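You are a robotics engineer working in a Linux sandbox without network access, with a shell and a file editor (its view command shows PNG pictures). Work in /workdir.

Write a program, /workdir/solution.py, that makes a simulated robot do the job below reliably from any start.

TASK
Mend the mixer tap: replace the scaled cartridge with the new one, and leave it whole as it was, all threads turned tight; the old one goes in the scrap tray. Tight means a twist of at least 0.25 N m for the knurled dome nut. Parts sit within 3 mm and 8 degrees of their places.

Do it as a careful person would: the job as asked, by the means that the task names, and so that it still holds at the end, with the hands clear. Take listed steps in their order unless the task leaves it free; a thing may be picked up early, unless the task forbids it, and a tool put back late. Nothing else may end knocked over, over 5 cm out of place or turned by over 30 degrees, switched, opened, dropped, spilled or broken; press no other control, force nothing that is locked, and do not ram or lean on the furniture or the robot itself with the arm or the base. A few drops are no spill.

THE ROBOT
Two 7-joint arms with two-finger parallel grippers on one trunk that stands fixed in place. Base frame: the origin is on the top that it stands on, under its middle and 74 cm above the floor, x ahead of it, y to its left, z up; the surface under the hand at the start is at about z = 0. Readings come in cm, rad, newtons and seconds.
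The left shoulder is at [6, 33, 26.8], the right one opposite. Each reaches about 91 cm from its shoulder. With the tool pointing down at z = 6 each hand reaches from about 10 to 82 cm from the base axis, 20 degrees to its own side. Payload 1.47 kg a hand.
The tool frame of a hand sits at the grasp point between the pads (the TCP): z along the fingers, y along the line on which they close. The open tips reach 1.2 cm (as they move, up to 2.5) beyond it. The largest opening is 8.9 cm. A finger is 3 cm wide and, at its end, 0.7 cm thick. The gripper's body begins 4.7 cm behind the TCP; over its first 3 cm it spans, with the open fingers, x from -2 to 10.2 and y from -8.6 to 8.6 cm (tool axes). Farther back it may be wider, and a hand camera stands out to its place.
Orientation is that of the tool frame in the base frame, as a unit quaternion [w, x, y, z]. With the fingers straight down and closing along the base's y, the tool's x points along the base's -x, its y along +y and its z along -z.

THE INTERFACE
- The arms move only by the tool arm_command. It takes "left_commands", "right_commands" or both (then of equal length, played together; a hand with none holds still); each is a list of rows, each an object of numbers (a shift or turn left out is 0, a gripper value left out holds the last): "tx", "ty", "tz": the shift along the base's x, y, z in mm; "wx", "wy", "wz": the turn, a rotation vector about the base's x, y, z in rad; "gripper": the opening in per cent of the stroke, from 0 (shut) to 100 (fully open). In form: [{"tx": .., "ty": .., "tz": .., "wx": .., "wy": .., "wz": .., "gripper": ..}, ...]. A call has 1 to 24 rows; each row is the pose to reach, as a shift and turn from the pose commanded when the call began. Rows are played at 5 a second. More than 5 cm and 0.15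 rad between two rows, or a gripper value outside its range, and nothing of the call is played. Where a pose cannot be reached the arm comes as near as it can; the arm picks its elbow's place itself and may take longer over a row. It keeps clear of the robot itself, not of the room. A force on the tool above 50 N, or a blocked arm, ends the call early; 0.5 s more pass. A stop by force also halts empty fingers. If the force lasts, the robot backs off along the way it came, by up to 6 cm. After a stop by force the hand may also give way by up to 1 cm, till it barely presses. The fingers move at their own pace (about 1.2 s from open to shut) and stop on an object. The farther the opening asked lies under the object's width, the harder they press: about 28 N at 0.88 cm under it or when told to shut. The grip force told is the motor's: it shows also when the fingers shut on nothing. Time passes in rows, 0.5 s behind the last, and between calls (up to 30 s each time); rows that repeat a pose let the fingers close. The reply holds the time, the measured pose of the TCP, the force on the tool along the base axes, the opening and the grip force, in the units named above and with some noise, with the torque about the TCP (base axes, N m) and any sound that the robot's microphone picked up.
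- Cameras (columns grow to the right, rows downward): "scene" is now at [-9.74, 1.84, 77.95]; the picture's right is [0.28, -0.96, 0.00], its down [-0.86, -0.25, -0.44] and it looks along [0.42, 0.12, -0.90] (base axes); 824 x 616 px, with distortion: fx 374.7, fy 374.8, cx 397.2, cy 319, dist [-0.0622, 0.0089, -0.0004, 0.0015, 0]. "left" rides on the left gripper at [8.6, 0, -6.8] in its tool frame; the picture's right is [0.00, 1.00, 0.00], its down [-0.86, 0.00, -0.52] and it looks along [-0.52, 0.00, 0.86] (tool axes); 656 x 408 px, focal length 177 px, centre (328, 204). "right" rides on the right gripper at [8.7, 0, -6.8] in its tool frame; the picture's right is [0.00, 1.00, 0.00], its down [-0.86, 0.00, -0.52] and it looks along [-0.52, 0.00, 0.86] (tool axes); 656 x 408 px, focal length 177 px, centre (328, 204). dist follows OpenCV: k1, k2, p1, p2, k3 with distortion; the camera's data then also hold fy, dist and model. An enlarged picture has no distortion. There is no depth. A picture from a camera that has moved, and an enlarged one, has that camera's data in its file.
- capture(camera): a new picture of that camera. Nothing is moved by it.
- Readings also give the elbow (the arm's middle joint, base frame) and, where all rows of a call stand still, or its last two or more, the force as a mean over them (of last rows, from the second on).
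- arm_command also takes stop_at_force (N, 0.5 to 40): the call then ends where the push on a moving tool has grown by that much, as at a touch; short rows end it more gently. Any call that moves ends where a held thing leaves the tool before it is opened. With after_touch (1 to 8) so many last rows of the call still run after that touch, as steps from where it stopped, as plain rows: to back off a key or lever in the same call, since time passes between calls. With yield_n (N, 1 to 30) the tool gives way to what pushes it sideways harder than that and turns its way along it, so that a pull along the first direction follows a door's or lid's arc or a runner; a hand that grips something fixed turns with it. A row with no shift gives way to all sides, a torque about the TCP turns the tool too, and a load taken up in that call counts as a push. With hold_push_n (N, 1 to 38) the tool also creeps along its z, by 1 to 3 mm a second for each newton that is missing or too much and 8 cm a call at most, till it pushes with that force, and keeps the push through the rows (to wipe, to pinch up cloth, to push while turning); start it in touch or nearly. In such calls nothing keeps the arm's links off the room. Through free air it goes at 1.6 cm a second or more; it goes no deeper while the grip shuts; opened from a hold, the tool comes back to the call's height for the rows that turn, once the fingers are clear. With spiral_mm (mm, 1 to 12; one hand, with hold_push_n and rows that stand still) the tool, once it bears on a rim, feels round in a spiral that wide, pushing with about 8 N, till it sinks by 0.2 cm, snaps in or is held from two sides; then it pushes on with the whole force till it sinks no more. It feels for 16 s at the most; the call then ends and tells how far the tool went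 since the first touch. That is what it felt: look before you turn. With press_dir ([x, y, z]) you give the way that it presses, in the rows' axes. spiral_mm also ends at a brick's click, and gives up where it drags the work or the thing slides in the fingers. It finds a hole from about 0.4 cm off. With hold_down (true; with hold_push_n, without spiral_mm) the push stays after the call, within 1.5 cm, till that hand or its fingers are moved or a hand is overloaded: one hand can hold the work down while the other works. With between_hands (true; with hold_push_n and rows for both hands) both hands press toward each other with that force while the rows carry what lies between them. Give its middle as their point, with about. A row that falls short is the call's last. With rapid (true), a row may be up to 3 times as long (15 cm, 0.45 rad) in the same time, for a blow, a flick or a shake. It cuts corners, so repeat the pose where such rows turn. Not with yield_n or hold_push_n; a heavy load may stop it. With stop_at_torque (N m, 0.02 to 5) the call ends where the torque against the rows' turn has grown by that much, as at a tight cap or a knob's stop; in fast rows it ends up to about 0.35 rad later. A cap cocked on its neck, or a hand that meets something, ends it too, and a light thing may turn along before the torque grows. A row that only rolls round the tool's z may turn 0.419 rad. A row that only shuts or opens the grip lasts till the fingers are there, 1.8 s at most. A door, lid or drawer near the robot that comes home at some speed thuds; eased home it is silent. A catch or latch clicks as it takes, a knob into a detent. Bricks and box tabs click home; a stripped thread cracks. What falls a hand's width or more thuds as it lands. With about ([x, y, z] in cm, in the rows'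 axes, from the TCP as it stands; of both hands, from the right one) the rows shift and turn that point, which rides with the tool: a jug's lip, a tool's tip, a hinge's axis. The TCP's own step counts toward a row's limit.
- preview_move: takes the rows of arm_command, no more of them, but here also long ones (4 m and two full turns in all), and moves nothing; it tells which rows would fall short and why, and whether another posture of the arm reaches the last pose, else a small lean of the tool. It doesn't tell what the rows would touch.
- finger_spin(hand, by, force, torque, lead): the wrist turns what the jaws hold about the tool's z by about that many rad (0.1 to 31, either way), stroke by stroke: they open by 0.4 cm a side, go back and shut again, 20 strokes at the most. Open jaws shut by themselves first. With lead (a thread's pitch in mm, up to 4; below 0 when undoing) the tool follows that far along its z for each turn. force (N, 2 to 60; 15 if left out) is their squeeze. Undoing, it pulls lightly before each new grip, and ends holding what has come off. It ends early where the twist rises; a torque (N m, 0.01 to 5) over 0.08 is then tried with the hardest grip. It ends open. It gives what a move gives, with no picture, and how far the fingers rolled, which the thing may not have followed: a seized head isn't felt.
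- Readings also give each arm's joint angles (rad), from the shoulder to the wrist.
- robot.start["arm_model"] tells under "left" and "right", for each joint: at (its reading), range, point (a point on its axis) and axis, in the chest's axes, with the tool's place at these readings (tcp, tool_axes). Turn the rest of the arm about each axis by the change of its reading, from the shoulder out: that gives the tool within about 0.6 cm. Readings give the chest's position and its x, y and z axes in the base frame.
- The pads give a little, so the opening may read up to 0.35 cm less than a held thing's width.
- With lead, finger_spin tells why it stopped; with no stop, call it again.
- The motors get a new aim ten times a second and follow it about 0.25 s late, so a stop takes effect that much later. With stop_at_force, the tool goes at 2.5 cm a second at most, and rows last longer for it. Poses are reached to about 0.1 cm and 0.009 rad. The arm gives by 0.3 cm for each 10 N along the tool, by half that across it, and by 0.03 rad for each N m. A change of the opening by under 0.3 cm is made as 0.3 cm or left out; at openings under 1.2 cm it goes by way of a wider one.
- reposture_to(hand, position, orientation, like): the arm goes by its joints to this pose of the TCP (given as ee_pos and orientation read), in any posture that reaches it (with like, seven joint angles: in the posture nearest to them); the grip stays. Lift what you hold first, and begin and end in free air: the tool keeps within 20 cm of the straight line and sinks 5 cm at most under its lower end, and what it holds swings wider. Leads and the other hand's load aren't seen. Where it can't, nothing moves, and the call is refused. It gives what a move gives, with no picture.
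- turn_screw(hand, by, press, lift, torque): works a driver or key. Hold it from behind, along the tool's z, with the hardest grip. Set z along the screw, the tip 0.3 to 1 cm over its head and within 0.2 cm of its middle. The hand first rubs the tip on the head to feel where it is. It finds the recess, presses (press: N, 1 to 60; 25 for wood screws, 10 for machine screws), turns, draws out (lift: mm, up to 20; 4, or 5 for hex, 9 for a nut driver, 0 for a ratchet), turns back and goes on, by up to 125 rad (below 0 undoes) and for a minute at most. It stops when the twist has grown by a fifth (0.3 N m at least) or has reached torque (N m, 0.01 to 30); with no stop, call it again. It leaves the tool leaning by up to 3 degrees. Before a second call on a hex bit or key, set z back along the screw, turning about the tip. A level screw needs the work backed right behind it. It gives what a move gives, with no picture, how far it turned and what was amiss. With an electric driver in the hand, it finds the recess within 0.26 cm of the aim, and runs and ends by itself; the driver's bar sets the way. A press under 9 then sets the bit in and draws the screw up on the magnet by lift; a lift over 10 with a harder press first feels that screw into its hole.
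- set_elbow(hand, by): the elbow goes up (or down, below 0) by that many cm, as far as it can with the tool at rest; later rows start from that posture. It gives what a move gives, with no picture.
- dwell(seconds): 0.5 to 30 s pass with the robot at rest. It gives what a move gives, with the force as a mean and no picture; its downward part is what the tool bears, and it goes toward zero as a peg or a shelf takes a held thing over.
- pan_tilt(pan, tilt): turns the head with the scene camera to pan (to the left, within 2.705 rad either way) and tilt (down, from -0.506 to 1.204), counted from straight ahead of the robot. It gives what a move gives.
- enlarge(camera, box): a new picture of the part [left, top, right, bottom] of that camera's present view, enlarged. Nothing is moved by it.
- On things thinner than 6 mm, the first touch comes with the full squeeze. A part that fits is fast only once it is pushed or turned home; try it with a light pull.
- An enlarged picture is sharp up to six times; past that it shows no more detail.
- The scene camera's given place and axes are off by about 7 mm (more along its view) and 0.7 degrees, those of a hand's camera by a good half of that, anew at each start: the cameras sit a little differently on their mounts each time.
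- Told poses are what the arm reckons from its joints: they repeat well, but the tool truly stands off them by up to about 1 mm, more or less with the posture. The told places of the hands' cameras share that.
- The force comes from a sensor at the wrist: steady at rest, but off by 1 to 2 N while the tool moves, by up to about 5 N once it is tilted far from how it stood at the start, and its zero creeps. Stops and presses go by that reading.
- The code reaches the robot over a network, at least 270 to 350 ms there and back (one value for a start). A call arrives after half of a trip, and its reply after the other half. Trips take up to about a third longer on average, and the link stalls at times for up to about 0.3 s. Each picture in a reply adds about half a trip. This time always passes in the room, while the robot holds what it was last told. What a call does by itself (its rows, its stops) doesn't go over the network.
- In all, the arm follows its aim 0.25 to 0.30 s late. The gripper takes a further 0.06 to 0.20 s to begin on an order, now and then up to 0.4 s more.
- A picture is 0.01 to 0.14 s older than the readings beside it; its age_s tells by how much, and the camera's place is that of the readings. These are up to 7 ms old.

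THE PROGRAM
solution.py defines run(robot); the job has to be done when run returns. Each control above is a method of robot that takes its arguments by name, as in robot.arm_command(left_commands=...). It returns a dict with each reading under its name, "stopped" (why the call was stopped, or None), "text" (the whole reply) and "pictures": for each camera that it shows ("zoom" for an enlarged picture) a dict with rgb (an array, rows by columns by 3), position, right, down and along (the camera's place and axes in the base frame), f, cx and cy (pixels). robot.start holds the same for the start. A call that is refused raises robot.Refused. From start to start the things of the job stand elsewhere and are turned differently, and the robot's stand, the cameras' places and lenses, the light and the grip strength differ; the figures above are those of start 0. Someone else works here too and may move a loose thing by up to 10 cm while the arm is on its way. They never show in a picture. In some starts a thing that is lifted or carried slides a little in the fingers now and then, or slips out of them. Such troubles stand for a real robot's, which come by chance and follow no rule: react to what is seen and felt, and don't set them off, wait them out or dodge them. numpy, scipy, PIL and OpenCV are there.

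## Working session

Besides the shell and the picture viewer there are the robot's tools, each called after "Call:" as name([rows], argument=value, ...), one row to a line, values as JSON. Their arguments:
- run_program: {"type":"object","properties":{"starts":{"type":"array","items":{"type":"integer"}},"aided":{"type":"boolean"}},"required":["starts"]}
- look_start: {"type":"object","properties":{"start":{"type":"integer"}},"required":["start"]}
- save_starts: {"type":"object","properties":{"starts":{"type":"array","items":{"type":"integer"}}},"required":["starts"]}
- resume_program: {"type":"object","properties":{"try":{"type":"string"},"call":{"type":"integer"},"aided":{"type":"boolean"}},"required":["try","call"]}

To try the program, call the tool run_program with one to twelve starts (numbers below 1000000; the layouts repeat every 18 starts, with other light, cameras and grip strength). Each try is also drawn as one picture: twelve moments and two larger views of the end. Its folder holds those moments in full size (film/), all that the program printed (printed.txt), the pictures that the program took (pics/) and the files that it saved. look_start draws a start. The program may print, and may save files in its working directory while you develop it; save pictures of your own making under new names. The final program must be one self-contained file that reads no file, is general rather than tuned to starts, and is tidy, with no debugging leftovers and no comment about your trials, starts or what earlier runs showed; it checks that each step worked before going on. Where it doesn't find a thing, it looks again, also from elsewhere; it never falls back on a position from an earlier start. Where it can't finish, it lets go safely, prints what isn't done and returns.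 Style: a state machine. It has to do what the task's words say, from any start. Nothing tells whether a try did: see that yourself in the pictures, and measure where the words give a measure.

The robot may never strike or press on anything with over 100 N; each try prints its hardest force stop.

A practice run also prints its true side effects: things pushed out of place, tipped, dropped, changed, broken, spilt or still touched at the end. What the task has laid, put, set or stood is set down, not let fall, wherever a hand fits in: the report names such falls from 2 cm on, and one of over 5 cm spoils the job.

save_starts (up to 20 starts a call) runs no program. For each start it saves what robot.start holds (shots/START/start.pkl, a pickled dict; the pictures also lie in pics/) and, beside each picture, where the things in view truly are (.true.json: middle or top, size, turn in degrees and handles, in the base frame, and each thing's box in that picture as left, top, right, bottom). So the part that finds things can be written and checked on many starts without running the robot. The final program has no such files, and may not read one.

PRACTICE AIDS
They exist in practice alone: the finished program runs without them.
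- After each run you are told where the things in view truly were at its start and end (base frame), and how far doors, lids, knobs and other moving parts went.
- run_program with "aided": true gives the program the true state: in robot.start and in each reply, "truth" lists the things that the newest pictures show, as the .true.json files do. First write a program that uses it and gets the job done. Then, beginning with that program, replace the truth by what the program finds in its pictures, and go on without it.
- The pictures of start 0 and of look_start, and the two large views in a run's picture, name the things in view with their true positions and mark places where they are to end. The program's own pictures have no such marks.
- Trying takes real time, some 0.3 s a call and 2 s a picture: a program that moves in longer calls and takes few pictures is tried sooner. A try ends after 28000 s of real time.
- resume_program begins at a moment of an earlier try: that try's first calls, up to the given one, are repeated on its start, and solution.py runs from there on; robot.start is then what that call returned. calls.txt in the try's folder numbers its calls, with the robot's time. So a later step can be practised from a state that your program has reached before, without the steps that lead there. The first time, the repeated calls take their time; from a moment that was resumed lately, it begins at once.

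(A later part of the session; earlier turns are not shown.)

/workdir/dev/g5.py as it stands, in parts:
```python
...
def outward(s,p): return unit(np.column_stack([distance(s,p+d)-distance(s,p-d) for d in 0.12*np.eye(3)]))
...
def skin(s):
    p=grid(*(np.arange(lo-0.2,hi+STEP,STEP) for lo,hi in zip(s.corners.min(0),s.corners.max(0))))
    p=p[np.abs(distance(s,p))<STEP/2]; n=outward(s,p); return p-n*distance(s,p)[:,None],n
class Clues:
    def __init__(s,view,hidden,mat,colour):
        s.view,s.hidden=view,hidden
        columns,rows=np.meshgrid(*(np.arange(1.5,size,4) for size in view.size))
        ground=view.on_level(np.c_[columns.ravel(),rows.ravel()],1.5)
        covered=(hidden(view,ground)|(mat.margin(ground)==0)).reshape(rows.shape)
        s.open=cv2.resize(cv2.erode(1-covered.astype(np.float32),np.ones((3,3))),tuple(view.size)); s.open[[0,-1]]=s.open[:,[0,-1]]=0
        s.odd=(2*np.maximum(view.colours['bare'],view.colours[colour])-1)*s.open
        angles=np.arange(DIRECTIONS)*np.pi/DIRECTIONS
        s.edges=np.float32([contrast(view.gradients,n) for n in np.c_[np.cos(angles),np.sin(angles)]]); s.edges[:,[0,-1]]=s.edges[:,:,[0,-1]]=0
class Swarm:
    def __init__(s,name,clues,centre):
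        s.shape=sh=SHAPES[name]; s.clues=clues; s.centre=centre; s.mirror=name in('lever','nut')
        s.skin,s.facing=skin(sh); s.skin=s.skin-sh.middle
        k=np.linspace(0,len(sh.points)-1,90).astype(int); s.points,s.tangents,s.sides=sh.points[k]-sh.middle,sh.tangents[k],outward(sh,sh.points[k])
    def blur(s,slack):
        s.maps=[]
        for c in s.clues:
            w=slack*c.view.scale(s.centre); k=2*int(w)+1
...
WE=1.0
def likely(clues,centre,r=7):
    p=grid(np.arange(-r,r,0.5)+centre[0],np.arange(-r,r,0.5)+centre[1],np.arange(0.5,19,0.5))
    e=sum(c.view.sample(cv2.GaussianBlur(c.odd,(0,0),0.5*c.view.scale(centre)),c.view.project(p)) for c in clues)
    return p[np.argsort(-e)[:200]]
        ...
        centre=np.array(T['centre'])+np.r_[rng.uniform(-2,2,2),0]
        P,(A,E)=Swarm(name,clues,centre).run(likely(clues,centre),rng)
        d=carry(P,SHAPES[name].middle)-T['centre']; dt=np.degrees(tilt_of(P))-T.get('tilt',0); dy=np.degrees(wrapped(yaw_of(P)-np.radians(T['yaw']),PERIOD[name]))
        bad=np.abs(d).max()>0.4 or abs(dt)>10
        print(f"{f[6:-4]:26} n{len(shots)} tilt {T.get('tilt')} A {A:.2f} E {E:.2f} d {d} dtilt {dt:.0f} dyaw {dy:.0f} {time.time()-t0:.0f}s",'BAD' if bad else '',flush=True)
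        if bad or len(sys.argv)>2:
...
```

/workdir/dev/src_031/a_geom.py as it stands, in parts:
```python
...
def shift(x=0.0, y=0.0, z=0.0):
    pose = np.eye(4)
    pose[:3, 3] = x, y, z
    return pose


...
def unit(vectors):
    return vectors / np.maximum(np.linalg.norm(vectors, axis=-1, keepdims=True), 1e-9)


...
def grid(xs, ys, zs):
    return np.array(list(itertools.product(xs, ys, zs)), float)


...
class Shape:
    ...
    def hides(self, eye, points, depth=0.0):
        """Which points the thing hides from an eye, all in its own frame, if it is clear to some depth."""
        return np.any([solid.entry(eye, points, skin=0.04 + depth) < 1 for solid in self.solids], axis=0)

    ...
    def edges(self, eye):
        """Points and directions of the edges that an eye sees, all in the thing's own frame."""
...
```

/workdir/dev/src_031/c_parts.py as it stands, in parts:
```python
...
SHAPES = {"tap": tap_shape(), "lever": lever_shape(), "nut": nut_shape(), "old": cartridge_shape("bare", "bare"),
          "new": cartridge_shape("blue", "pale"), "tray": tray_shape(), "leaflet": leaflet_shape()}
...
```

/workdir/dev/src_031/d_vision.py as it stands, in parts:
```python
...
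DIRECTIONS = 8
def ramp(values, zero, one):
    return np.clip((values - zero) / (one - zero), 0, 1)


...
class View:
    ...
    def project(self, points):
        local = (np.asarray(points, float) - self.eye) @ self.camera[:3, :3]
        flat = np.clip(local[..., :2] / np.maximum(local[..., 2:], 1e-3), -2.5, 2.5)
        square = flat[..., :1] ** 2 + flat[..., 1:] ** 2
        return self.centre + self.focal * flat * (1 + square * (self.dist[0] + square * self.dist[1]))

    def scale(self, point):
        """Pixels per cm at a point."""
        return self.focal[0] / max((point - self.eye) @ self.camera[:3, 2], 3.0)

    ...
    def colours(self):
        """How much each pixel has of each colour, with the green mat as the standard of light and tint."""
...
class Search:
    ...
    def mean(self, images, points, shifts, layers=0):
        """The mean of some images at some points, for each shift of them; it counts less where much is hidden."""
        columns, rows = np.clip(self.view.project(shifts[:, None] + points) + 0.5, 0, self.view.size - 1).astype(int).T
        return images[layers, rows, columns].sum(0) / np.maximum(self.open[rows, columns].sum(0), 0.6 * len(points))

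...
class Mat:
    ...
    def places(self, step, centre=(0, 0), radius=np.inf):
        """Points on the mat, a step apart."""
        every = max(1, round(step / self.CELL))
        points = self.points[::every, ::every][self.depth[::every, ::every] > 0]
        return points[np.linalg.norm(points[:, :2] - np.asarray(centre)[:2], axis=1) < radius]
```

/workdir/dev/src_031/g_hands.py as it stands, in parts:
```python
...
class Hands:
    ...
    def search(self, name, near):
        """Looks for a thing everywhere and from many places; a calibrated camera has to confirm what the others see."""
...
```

View /workdir/dev/m.png

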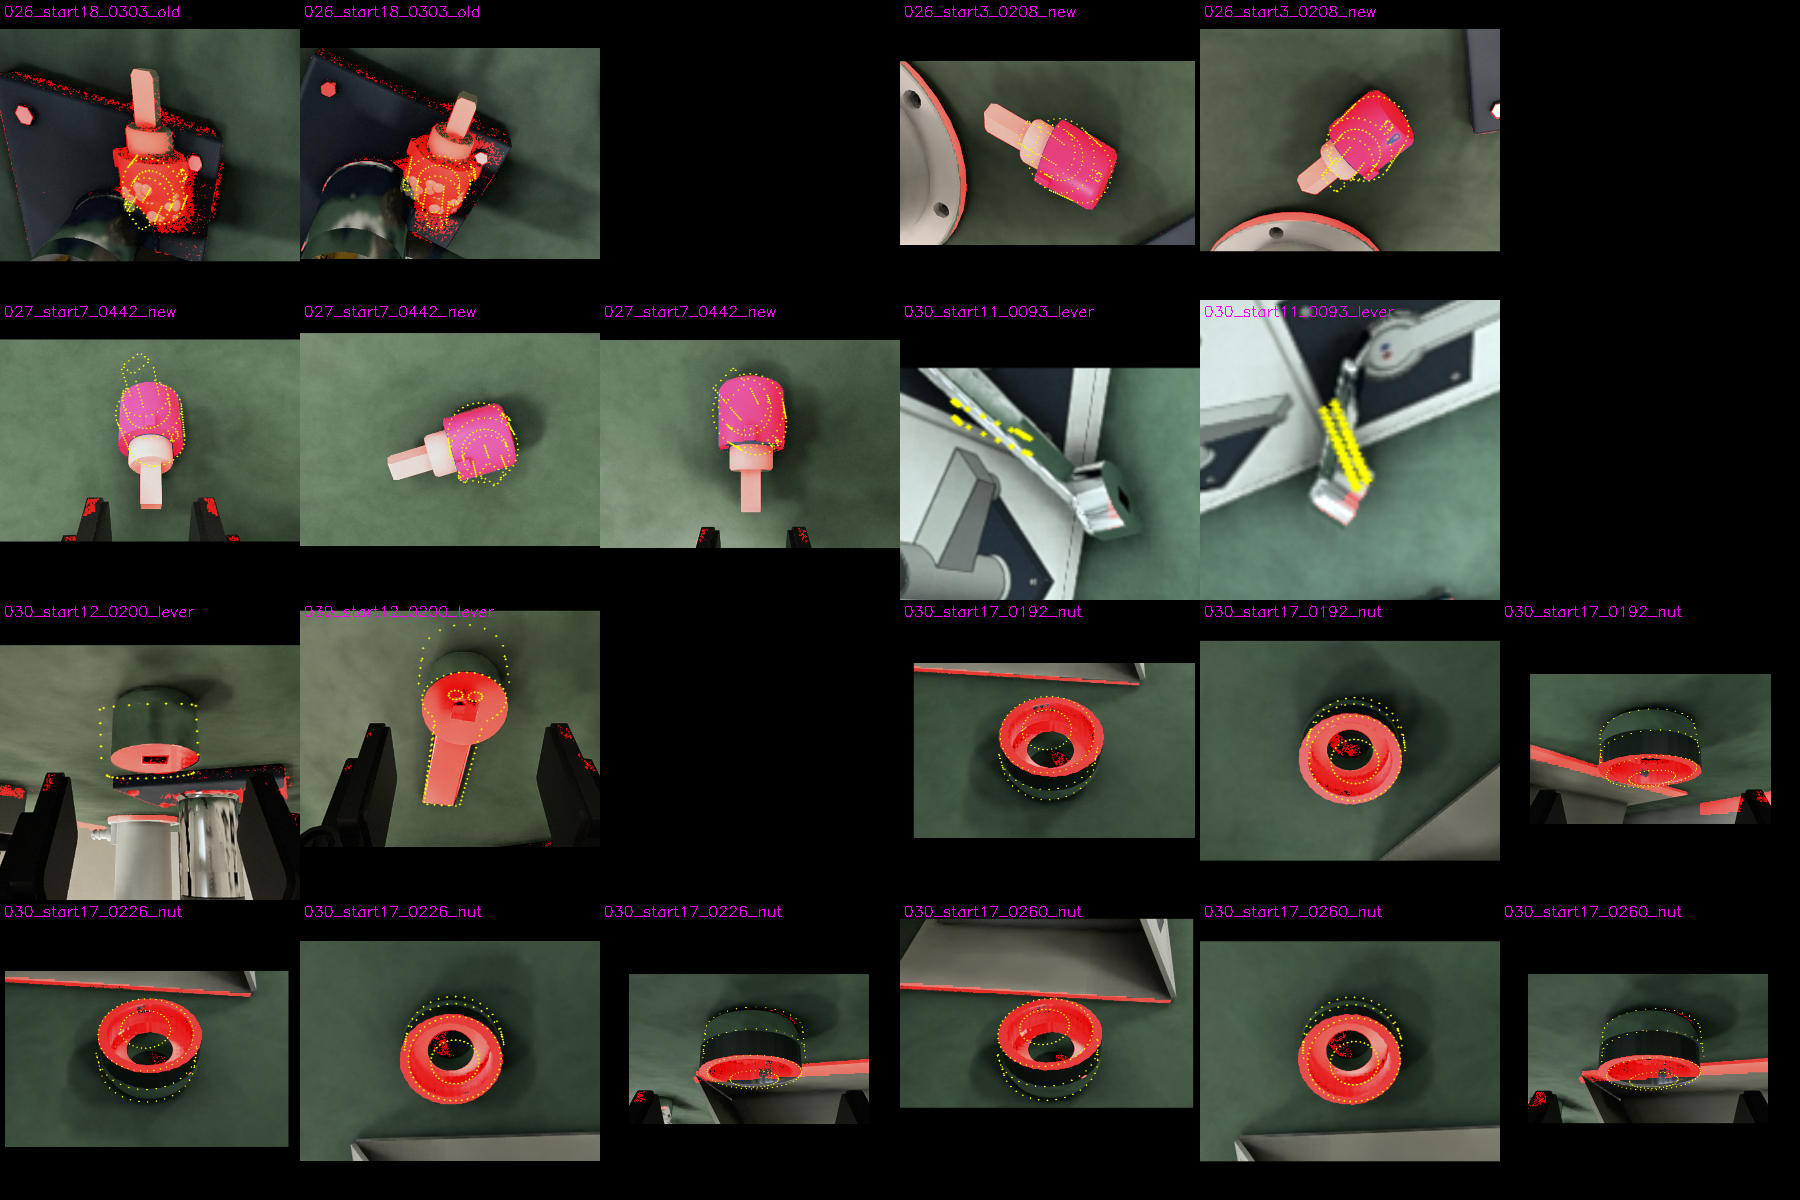

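```bash
cd /workdir/dev; python - <<'E'
s=open('g5.py').read()
i=s.index('class Swarm'); j=s.index('def likely')
s=s[:i]+'''from functools import lru_cache
AROUND=unit(np.unique(np.round(unit(grid(*[np.arange(-3,4)]*3)[np.abs(grid(*[np.arange(-3,4)]*3)).max(1)==3]),6),axis=0))
@lru_cache(None)
def aspects(name,count=60):
    sh=SHAPES[name]; sk,nn=skin(sh); out=[]
    for d in AROUND:
        eye=sh.middle+25*d; w=np.maximum(nn@d,0)*~sh.hides(eye,sk); cum=np.cumsum(w)
        k=np.searchsorted(cum,(np.arange(count)+0.5)/count*cum[-1]); p,t=sh.edges(eye); e=np.linspace(0,len(p)-1,count).astype(int)
        out.append(np.c_[sk[k]-sh.middle,nn[k],p[e]-sh.middle,t[e],outward(sh,p[e]),np.full(count,4*cum[-1]/len(sk))])
    return np.array(out,np.float32)
class Swarm:
    def __init__(s,name,clues,centre):
        s.name=name; s.shape=sh=SHAPES[name]; s.clues=clues; s.centre=centre; s.mirror=name in('lever','nut'); s.table=aspects(name); s.skin=skin(sh)[0]-sh.middle
    def blur(s,slack):
        s.maps=[]
        for c in s.clues:
            w=slack*c.view.scale(s.centre); k=2*int(w)+1
            s.maps.append((cv2.GaussianBlur(c.odd,(0,0),max(w*0.6,0.5)),np.array([cv2.GaussianBlur(cv2.dilate(e,np.ones((k,k),np.uint8)),(0,0),max(w/2,0.5)) for e in c.edges])))
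    def terms(s,R,t,every=1,edges=True):
        A=E=F=0
        for c,(odd,edge) in zip(s.clues,s.maps):
            v=c.view; towards=unit(v.eye-t); local=np.einsum('nij,ni->nj',R,towards); a=s.table[(local@AROUND.T).argmax(1),::every]; RT=R.transpose(0,2,1)
            def look(u): return np.clip(u+0.5,0,v.size-1).astype(int).transpose(2,0,1)
            w=a[...,15]
            if s.mirror: n=a[...,3:6]@RT; w=w*ramp(2*(n*towards[:,None]).sum(-1)*n[...,2]-towards[:,2:],-0.15,0.15)
            x,y=look(v.project(a[...,:3]@RT+t[:,None])); A=A+(w*odd[y,x]).mean(1); F=F+(w*c.open[y,x]).mean(1)
            if edges:
                w=ramp((a[...,12:15]@RT)[...,2],-0.5,0) if s.mirror else np.ones_like(w)
                p=a[...,6:9]@RT+t[:,None]; u=v.project(p); d=v.project(p+0.01*a[...,9:12]@RT)-u
                layer=np.round(np.arctan2(-d[...,0],d[...,1])/np.pi*DIRECTIONS).astype(int)%DIRECTIONS
                x,y=look(u); E=E+(w*edge[layer,y,x]).mean(1)/np.maximum(w.mean(1),0.5)
        return A/len(s.clues),E/len(s.clues),F/len(s.clues)
    def score(s,R,t,every=1,edges=True):
        out=[]
        for k in range(0,len(R),1000):
            A,E,_=s.terms(R[k:k+1000],t[k:k+1000],every,edges); low=(R[k:k+1000,2]@s.skin.T).min(1)+t[k:k+1000,2]
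            out.append(A+WE*E+np.minimum(low+0.2,0)*0.3)
        return np.concatenate(out)
    def run(s,places,rng):
        N=15000; R=Rotation.random(N,random_state=1).as_matrix()
        t=places[rng.integers(len(places),size=N)]-np.einsum('nij,nj->ni',R,s.skin[rng.integers(len(s.skin),size=N)])*0.7
        s.blur(0.8); sc=s.score(R,t,3,False)
        for keep,slack,rounds in ((250,0.6,2),(80,0.35,3),(25,0.18,4),(8,0.08,5),(3,0.04,4)):
            o=np.argsort(-sc); keys=np.round(np.c_[2*R[o,:,2],2*R[o,:,1]*(s.name=='lever'),(t[o]-t[o[0]])/3])
            o=o[np.sort(np.unique(keys,axis=0,return_index=True)[1])[:keep]]; keep=len(o); R,t=R[o],t[o]; s.blur(slack); M=int(np.clip(3000/keep,12,120))
            for _ in range(rounds):
                size=rng.uniform(0.2,1.5,(keep,M,1))*slack; size[:,0]=0
                R2=R[:,None]@Rotation.from_rotvec((rng.normal(size=(keep,M,3))*size/s.gyr()).reshape(-1,3)).as_matrix().reshape(keep,M,3,3)
                t2=t[:,None]+rng.normal(size=(keep,M,3))*size
                sc=s.score(R2.reshape(-1,3,3),t2.reshape(-1,3)).reshape(keep,M); b=sc.argmax(1); i=np.arange(keep)
                R,t,sc=R2[i,b],t2[i,b],sc[i,b]
        b=sc.argmax(); P=shift(*t[b]); P[:3,:3]=R[b]
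        return P@shift(*-s.shape.middle),[float(x[0]) for x in s.terms(R[b:b+1],t[b:b+1])]
    def gyr(s): return np.sqrt((s.skin**2).sum(1).mean()-(s.skin**2).mean(0))
WE=float(os.environ.get('WE',1.0))
'''+s[j:]
s=s.replace("P,(A,E)=","P,(A,E,F)=").replace("A {A:.2f} E","A {A:.2f}/{F:.2f} E")
s=s.replace("""-1)*s.open
""","""-1)*s.open
        lum=np.log(cv2.GaussianBlur(view.rgb,(0,0),0.8).astype(np.float32).max(2)+6); g=view.colours['green']>0.9
        s.odd=np.minimum(s.odd,ramp(lum-(np.median(lum[g]) if g.any() else 4.6),-1.2,-0.8))
""")
open('g5.py','w').write(s)
E
timeout 560 python g5.py 0 | awk '{print}' | cut -c1-120
```

```text
022_start14_0297_lever     n4 tilt 22 A 0.66/0.74 E 0.72 d [-0.1   0.   -0.11] dtilt 1 dyaw 1 4s 
026_start18_0303_old       n2 tilt 90 A 0.80/0.92 E 0.58 d [-0.15  0.05 -0.37] dtilt 1 dyaw -7 2s 
026_start3_0208_new        n2 tilt 90 A 0.92/1.01 E 0.60 d [-0.09  0.09  0.02] dtilt -2 dyaw -3 2s 
026_start7_0059_lever      n4 tilt 176 A 0.81/0.95 E 0.79 d [-0.06  0.08 -0.06] dtilt -0 dyaw -0 3s 
026_start7_0180_new        n3 tilt 90 A 0.88/1.00 E 0.59 d [-0.05 -0.01  0.11] dtilt -2 dyaw 17 2s 
026_start7_0242_new        n3 tilt 90 A 0.70/0.92 E 0.54 d [ 0.    0.4  -0.05] dtilt -3 dyaw -1 2s 
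026_start9_0356_lever      n2 tilt 176 A 0.66/0.88 E 0.77 d [ 0.09 -0.09  0.03] dtilt 0 dyaw -0 2s 
027_start15_0184_new       n3 tilt 83 A 0.67/0.77 E 0.74 d [ 0.05  0.03 -0.05] dtilt -1 dyaw 5 3s 
027_start15_0300_new       n4 tilt 90 A 0.94/0.97 E 0.53 d [0.04 0.18 0.16] dtilt -6 dyaw -69 3s 
027_start7_0079_lever      n3 tilt 22 A 0.64/0.71 E 0.75 d [-0.14  0.06  0.05] dtilt -0 dyaw 1 2s 
027_start7_0143_lever      n3 tilt 176 A 0.80/1.03 E 0.80 d [-0.11  0.03  0.12] dtilt -0 dyaw 1 3s 
027_start7_0226_new        n4 tilt 90 A 0.72/0.92 E 0.55 d [-0.1   0.06  0.01] dtilt -2 dyaw -3 3s 
027_start7_0442_new        n3 tilt 83 A 0.90/0.95 E 0.65 d [-0.04 -0.02  0.  ] dtilt -2 dyaw 8 2s 
029_start114_0053_lever    n4 tilt 61 A 0.22/0.23 E 0.66 d [-0.01 -0.01  0.04] dtilt 0 dyaw 1 3s 
030_start11_0066_lever     n3 tilt 22 A 0.65/0.72 E 0.80 d [ 0.07 -0.03 -0.12] dtilt 1 dyaw 0 2s 
030_start11_0093_lever     n2 tilt 90 A 0.00/0.00 E 0.60 d [0.28 2.32 3.36] dtilt -0 dyaw -124 2s BAD
030_start12_0057_lever     n3 tilt 176 A 0.77/0.91 E 0.77 d [ 0.21  0.02 -0.06] dtilt 0 dyaw 0 3s 
030_start12_0091_lever     n3 tilt 176 A 0.75/0.94 E 0.82 d [0.11 0.11 0.02] dtilt -1 dyaw -1 2s 
030_start12_0122_lever     n2 tilt 176 A 0.45/0.54 E 0.80 d [ 0.05  0.04 -0.02] dtilt 0 dyaw 0 2s 
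030_start12_0200_lever     n2 tilt 176 A 0.43/0.54 E 0.78 d [ 0.12  0.13 -0.02] dtilt 1 dyaw -0 2s 
030_start13_0059_lever     n4 tilt 164 A 0.57/0.63 E 0.81 d [0.03 0.12 0.03] dtilt 0 dyaw -0 3s 
030_start16_0059_lever     n3 tilt 176 A 1.00/1.14 E 0.71 d [-0.12 -0.18 -0.06] dtilt -2 dyaw -1 3s 
030_start16_0096_lever     n2 tilt 176 A 0.81/0.94 E 0.78 d [-0.   -0.22 -0.05] dtilt -0 dyaw 0 2s 
030_start17_0126_nut       n4 tilt 180 A 0.21/0.36 E 0.72 d [ 0.04 -0.03 -0.03] dtilt -1 dyaw -0 3s 
030_start17_0192_nut       n3 tilt 180 A 0.47/0.85 E 0.63 d [ 0.06  0.01 -0.06] dtilt -3 dyaw 0 3s 
030_start17_0226_nut       n3 tilt 180 A 0.41/0.74 E 0.67 d [ 0.03  0.13 -0.13] dtilt -4 dyaw -0 3s 
030_start17_0260_nut       n3 tilt 180 A 0.40/0.74 E 0.75 d [-0.1  -0.02 -0.03] dtilt -1 dyaw 0 3s 
030_start17_0295_nut       n3 tilt 180 A 0.39/0.71 E 0.70 d [-0.02  0.12 -0.04] dtilt -2 dyaw 0 3s 
030_start17_0333_nut       n3 tilt 180 A 0.41/0.77 E 0.78 d [0.04 0.11 0.02] dtilt -0 dyaw -0 3s 
030_start17_0405_nut       n2 tilt 41 A 0.01/0.01 E 0.53 d [-0.26 -0.11 -0.18] dtilt -8 dyaw -0 1s 
030_start1_0143_old        n4 tilt 90 A 0.35/0.40 E 0.42 d [0.08 0.04 0.26] dtilt 1 dyaw 28 3s 
030_start2_0058_lever      n3 tilt 176 A 0.98/1.12 E 0.77 d [ 0.05 -0.07 -0.12] dtilt -0 dyaw -1 2s 
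030_start2_0091_lever      n2 tilt 176 A 0.89/0.96 E 0.77 d [ 0.2  -0.13 -0.18] dtilt -1 dyaw -2 2s 
030_start2_0125_lever      n3 tilt 22 A 0.62/0.66 E 0.73 d [ 0.15 -0.01 -0.1 ] dtilt 0 dyaw 0 2s 
030_start2_0157_lever      n3 tilt 176 A 0.60/0.67 E 0.73 d [ 0.1   0.05 -0.14] dtilt 1 dyaw -1 3s 
030_start2_0187_lever      n2 tilt 22 A 0.64/0.63 E 0.60 d [ 0.16 -0.15 -0.15] dtilt 0 dyaw 1 2s 
030_start3_0128_nut        n4 tilt 112 A 0.16/0.18 E 0.53 d [0.09 0.05 0.06] dtilt 0 dyaw 0 3s 
030_start4_0099_lever      n4 tilt 90 A 0.31/0.41 E 0.63 d [ 0.09 -0.12 -0.15] dtilt -0 dyaw 5 3s 
030_start6_0054_lever      n4 tilt 90 A 0.32/0.34 E 0.59 d [-0.26  0.28  0.13] dtilt 10 dyaw 74 3s 
030_start8_0147_old        n4 tilt 90 A 0.84/0.95 E 0.45 d [-0.08  0.08  0.01] dtilt 1 dyaw 2 3s 
030_start8_0206_old        n2 tilt 90 A 0.53/0.74 E 0.60 d [-0.23 -0.12 -0.05] dtilt 3 dyaw -4 2s 
030_start8_0230_old        n2 tilt 90 A 0.50/0.84 E 0.44 d [ 2.61  1.94 -0.15] dtilt 4 dyaw 3 2s BAD
030_start8_0275_old        n4 tilt 0 A 0.44/0.45 E 0.50 d [-0.05  0.01 -0.06] dtilt 1 dyaw -76 3s 
030_start9_0081_lever      n4 tilt 90 A 0.36/0.41 E 0.53 d [ 0.05 -0.11  0.1 ] dtilt 1 dyaw -19 3s 
```

```bash
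cd /workdir; python - <<'E'
import re,glob,collections,numpy as np
D=collections.defaultdict(list)
for f in glob.glob('runs/02[5-9]*/printed.txt')+glob.glob('runs/030*/printed.txt'):
    cal=False
    for l in open(f):
        if 'calibrated' in l: cal=l.split('calibrated ')[1].split()[0] if not cal else cal
        m=re.search(r'examine (\w+) (\w+) merit ([\d.]+) at \[(.*?)\] yaw \S+ tilt (\d+)(.*)',l)
        if not m or m[2]!=cal or m[1] not in('lever','nut','old','new'): continue
        z=float(m[4].split()[2]); tilt=int(m[5]); tt=re.search(r'truetilt (\w+)',l)
        bad='BAD' in l or not tt or abs(tilt-(0 if tt[1]=='None' else int(tt[1])))>15
        if bad and tt:
            e=np.abs(np.array(re.search(r'err \[(.*?)\]',l)[1].split(),float))
            if e[:2].max()<0.8 and abs(tilt-(0 if tt[1]=='None' else int(tt[1])))<=15: bad=False
        D[m[1],'tap' if z>7 else 'up' if tilt<25 else 'toppled','BAD' if bad else 'ok'].append(float(m[3]))
for k in sorted(D):
    v=np.sort(D[k]); print(k,len(v),np.round(v[:6] if k[2]=='ok' else v[::-1][:8],2),'med',np.median(v).round(2))
E
```

```text
('lever', 'tap', 'BAD') 35 [0.68 0.52 0.3  0.21 0.12 0.11 0.09 0.09] med 0.06
('lever', 'tap', 'ok') 30 [0.67 0.68 0.69 0.7  0.73 0.74] med 0.81
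('lever', 'toppled', 'BAD') 52 [0.91 0.86 0.56 0.53 0.52 0.49 0.49 0.44] med 0.32
('lever', 'toppled', 'ok') 69 [0.25 0.26 0.49 0.58 0.66 0.7 ] med 0.9
('lever', 'up', 'BAD') 50 [0.65 0.5  0.48 0.47 0.44 0.43 0.43 0.38] med 0.25
('lever', 'up', 'ok') 83 [0.41 0.44 0.47 0.66 0.69 0.71] med 0.88
('new', 'tap', 'BAD') 1 [0.24] med 0.24
('new', 'tap', 'ok') 22 [0.44 0.45 0.65 0.66 0.67 0.68] med 0.7
('new', 'toppled', 'BAD') 30 [0.54 0.51 0.49 0.03 0.03 0.01 0.   0.  ] med 0.0
('new', 'toppled', 'ok') 31 [0.49 0.53 0.54 0.54 0.56 0.58] med 0.64
('new', 'up', 'BAD') 1 [0.01] med 0.01
('new', 'up', 'ok') 126 [0.46 0.46 0.5  0.51 0.53 0.54] med 0.7
('nut', 'tap', 'BAD') 7 [0.38 0.24 0.24 0.18 0.18 0.18 0.16] med 0.18
('nut', 'tap', 'ok') 43 [0.72 0.73 0.74 0.76 0.76 0.78] med 0.83
('nut', 'toppled', 'BAD') 30 [0.85 0.54 0.52 0.5  0.5  0.48 0.48 0.46] med 0.3
('nut', 'toppled', 'ok') 20 [0.26 0.7  0.78 0.81 0.81 0.82] med 0.84
('nut', 'up', 'BAD') 20 [0.71 0.7  0.67 0.66 0.41 0.4  0.39 0.39] med 0.32
('nut', 'up', 'ok') 67 [0.64 0.75 0.82 0.83 0.83 0.87] med 0.94
('old', 'tap', 'BAD') 7 [0.26 0.24 0.18 0.14 0.09 0.08 0.05] med 0.14
('old', 'toppled', 'BAD') 1 [0.22] med 0.22
('old', 'toppled', 'ok') 13 [0.49 0.5  0.51 0.52 0.54 0.59] med 0.6
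('old', 'up', 'BAD') 4 [0.31 0.21 0.19 0.18] med 0.2
('old', 'up', 'ok') 40 [0.67 0.71 0.72 0.73 0.73 0.73] med 0.8
```

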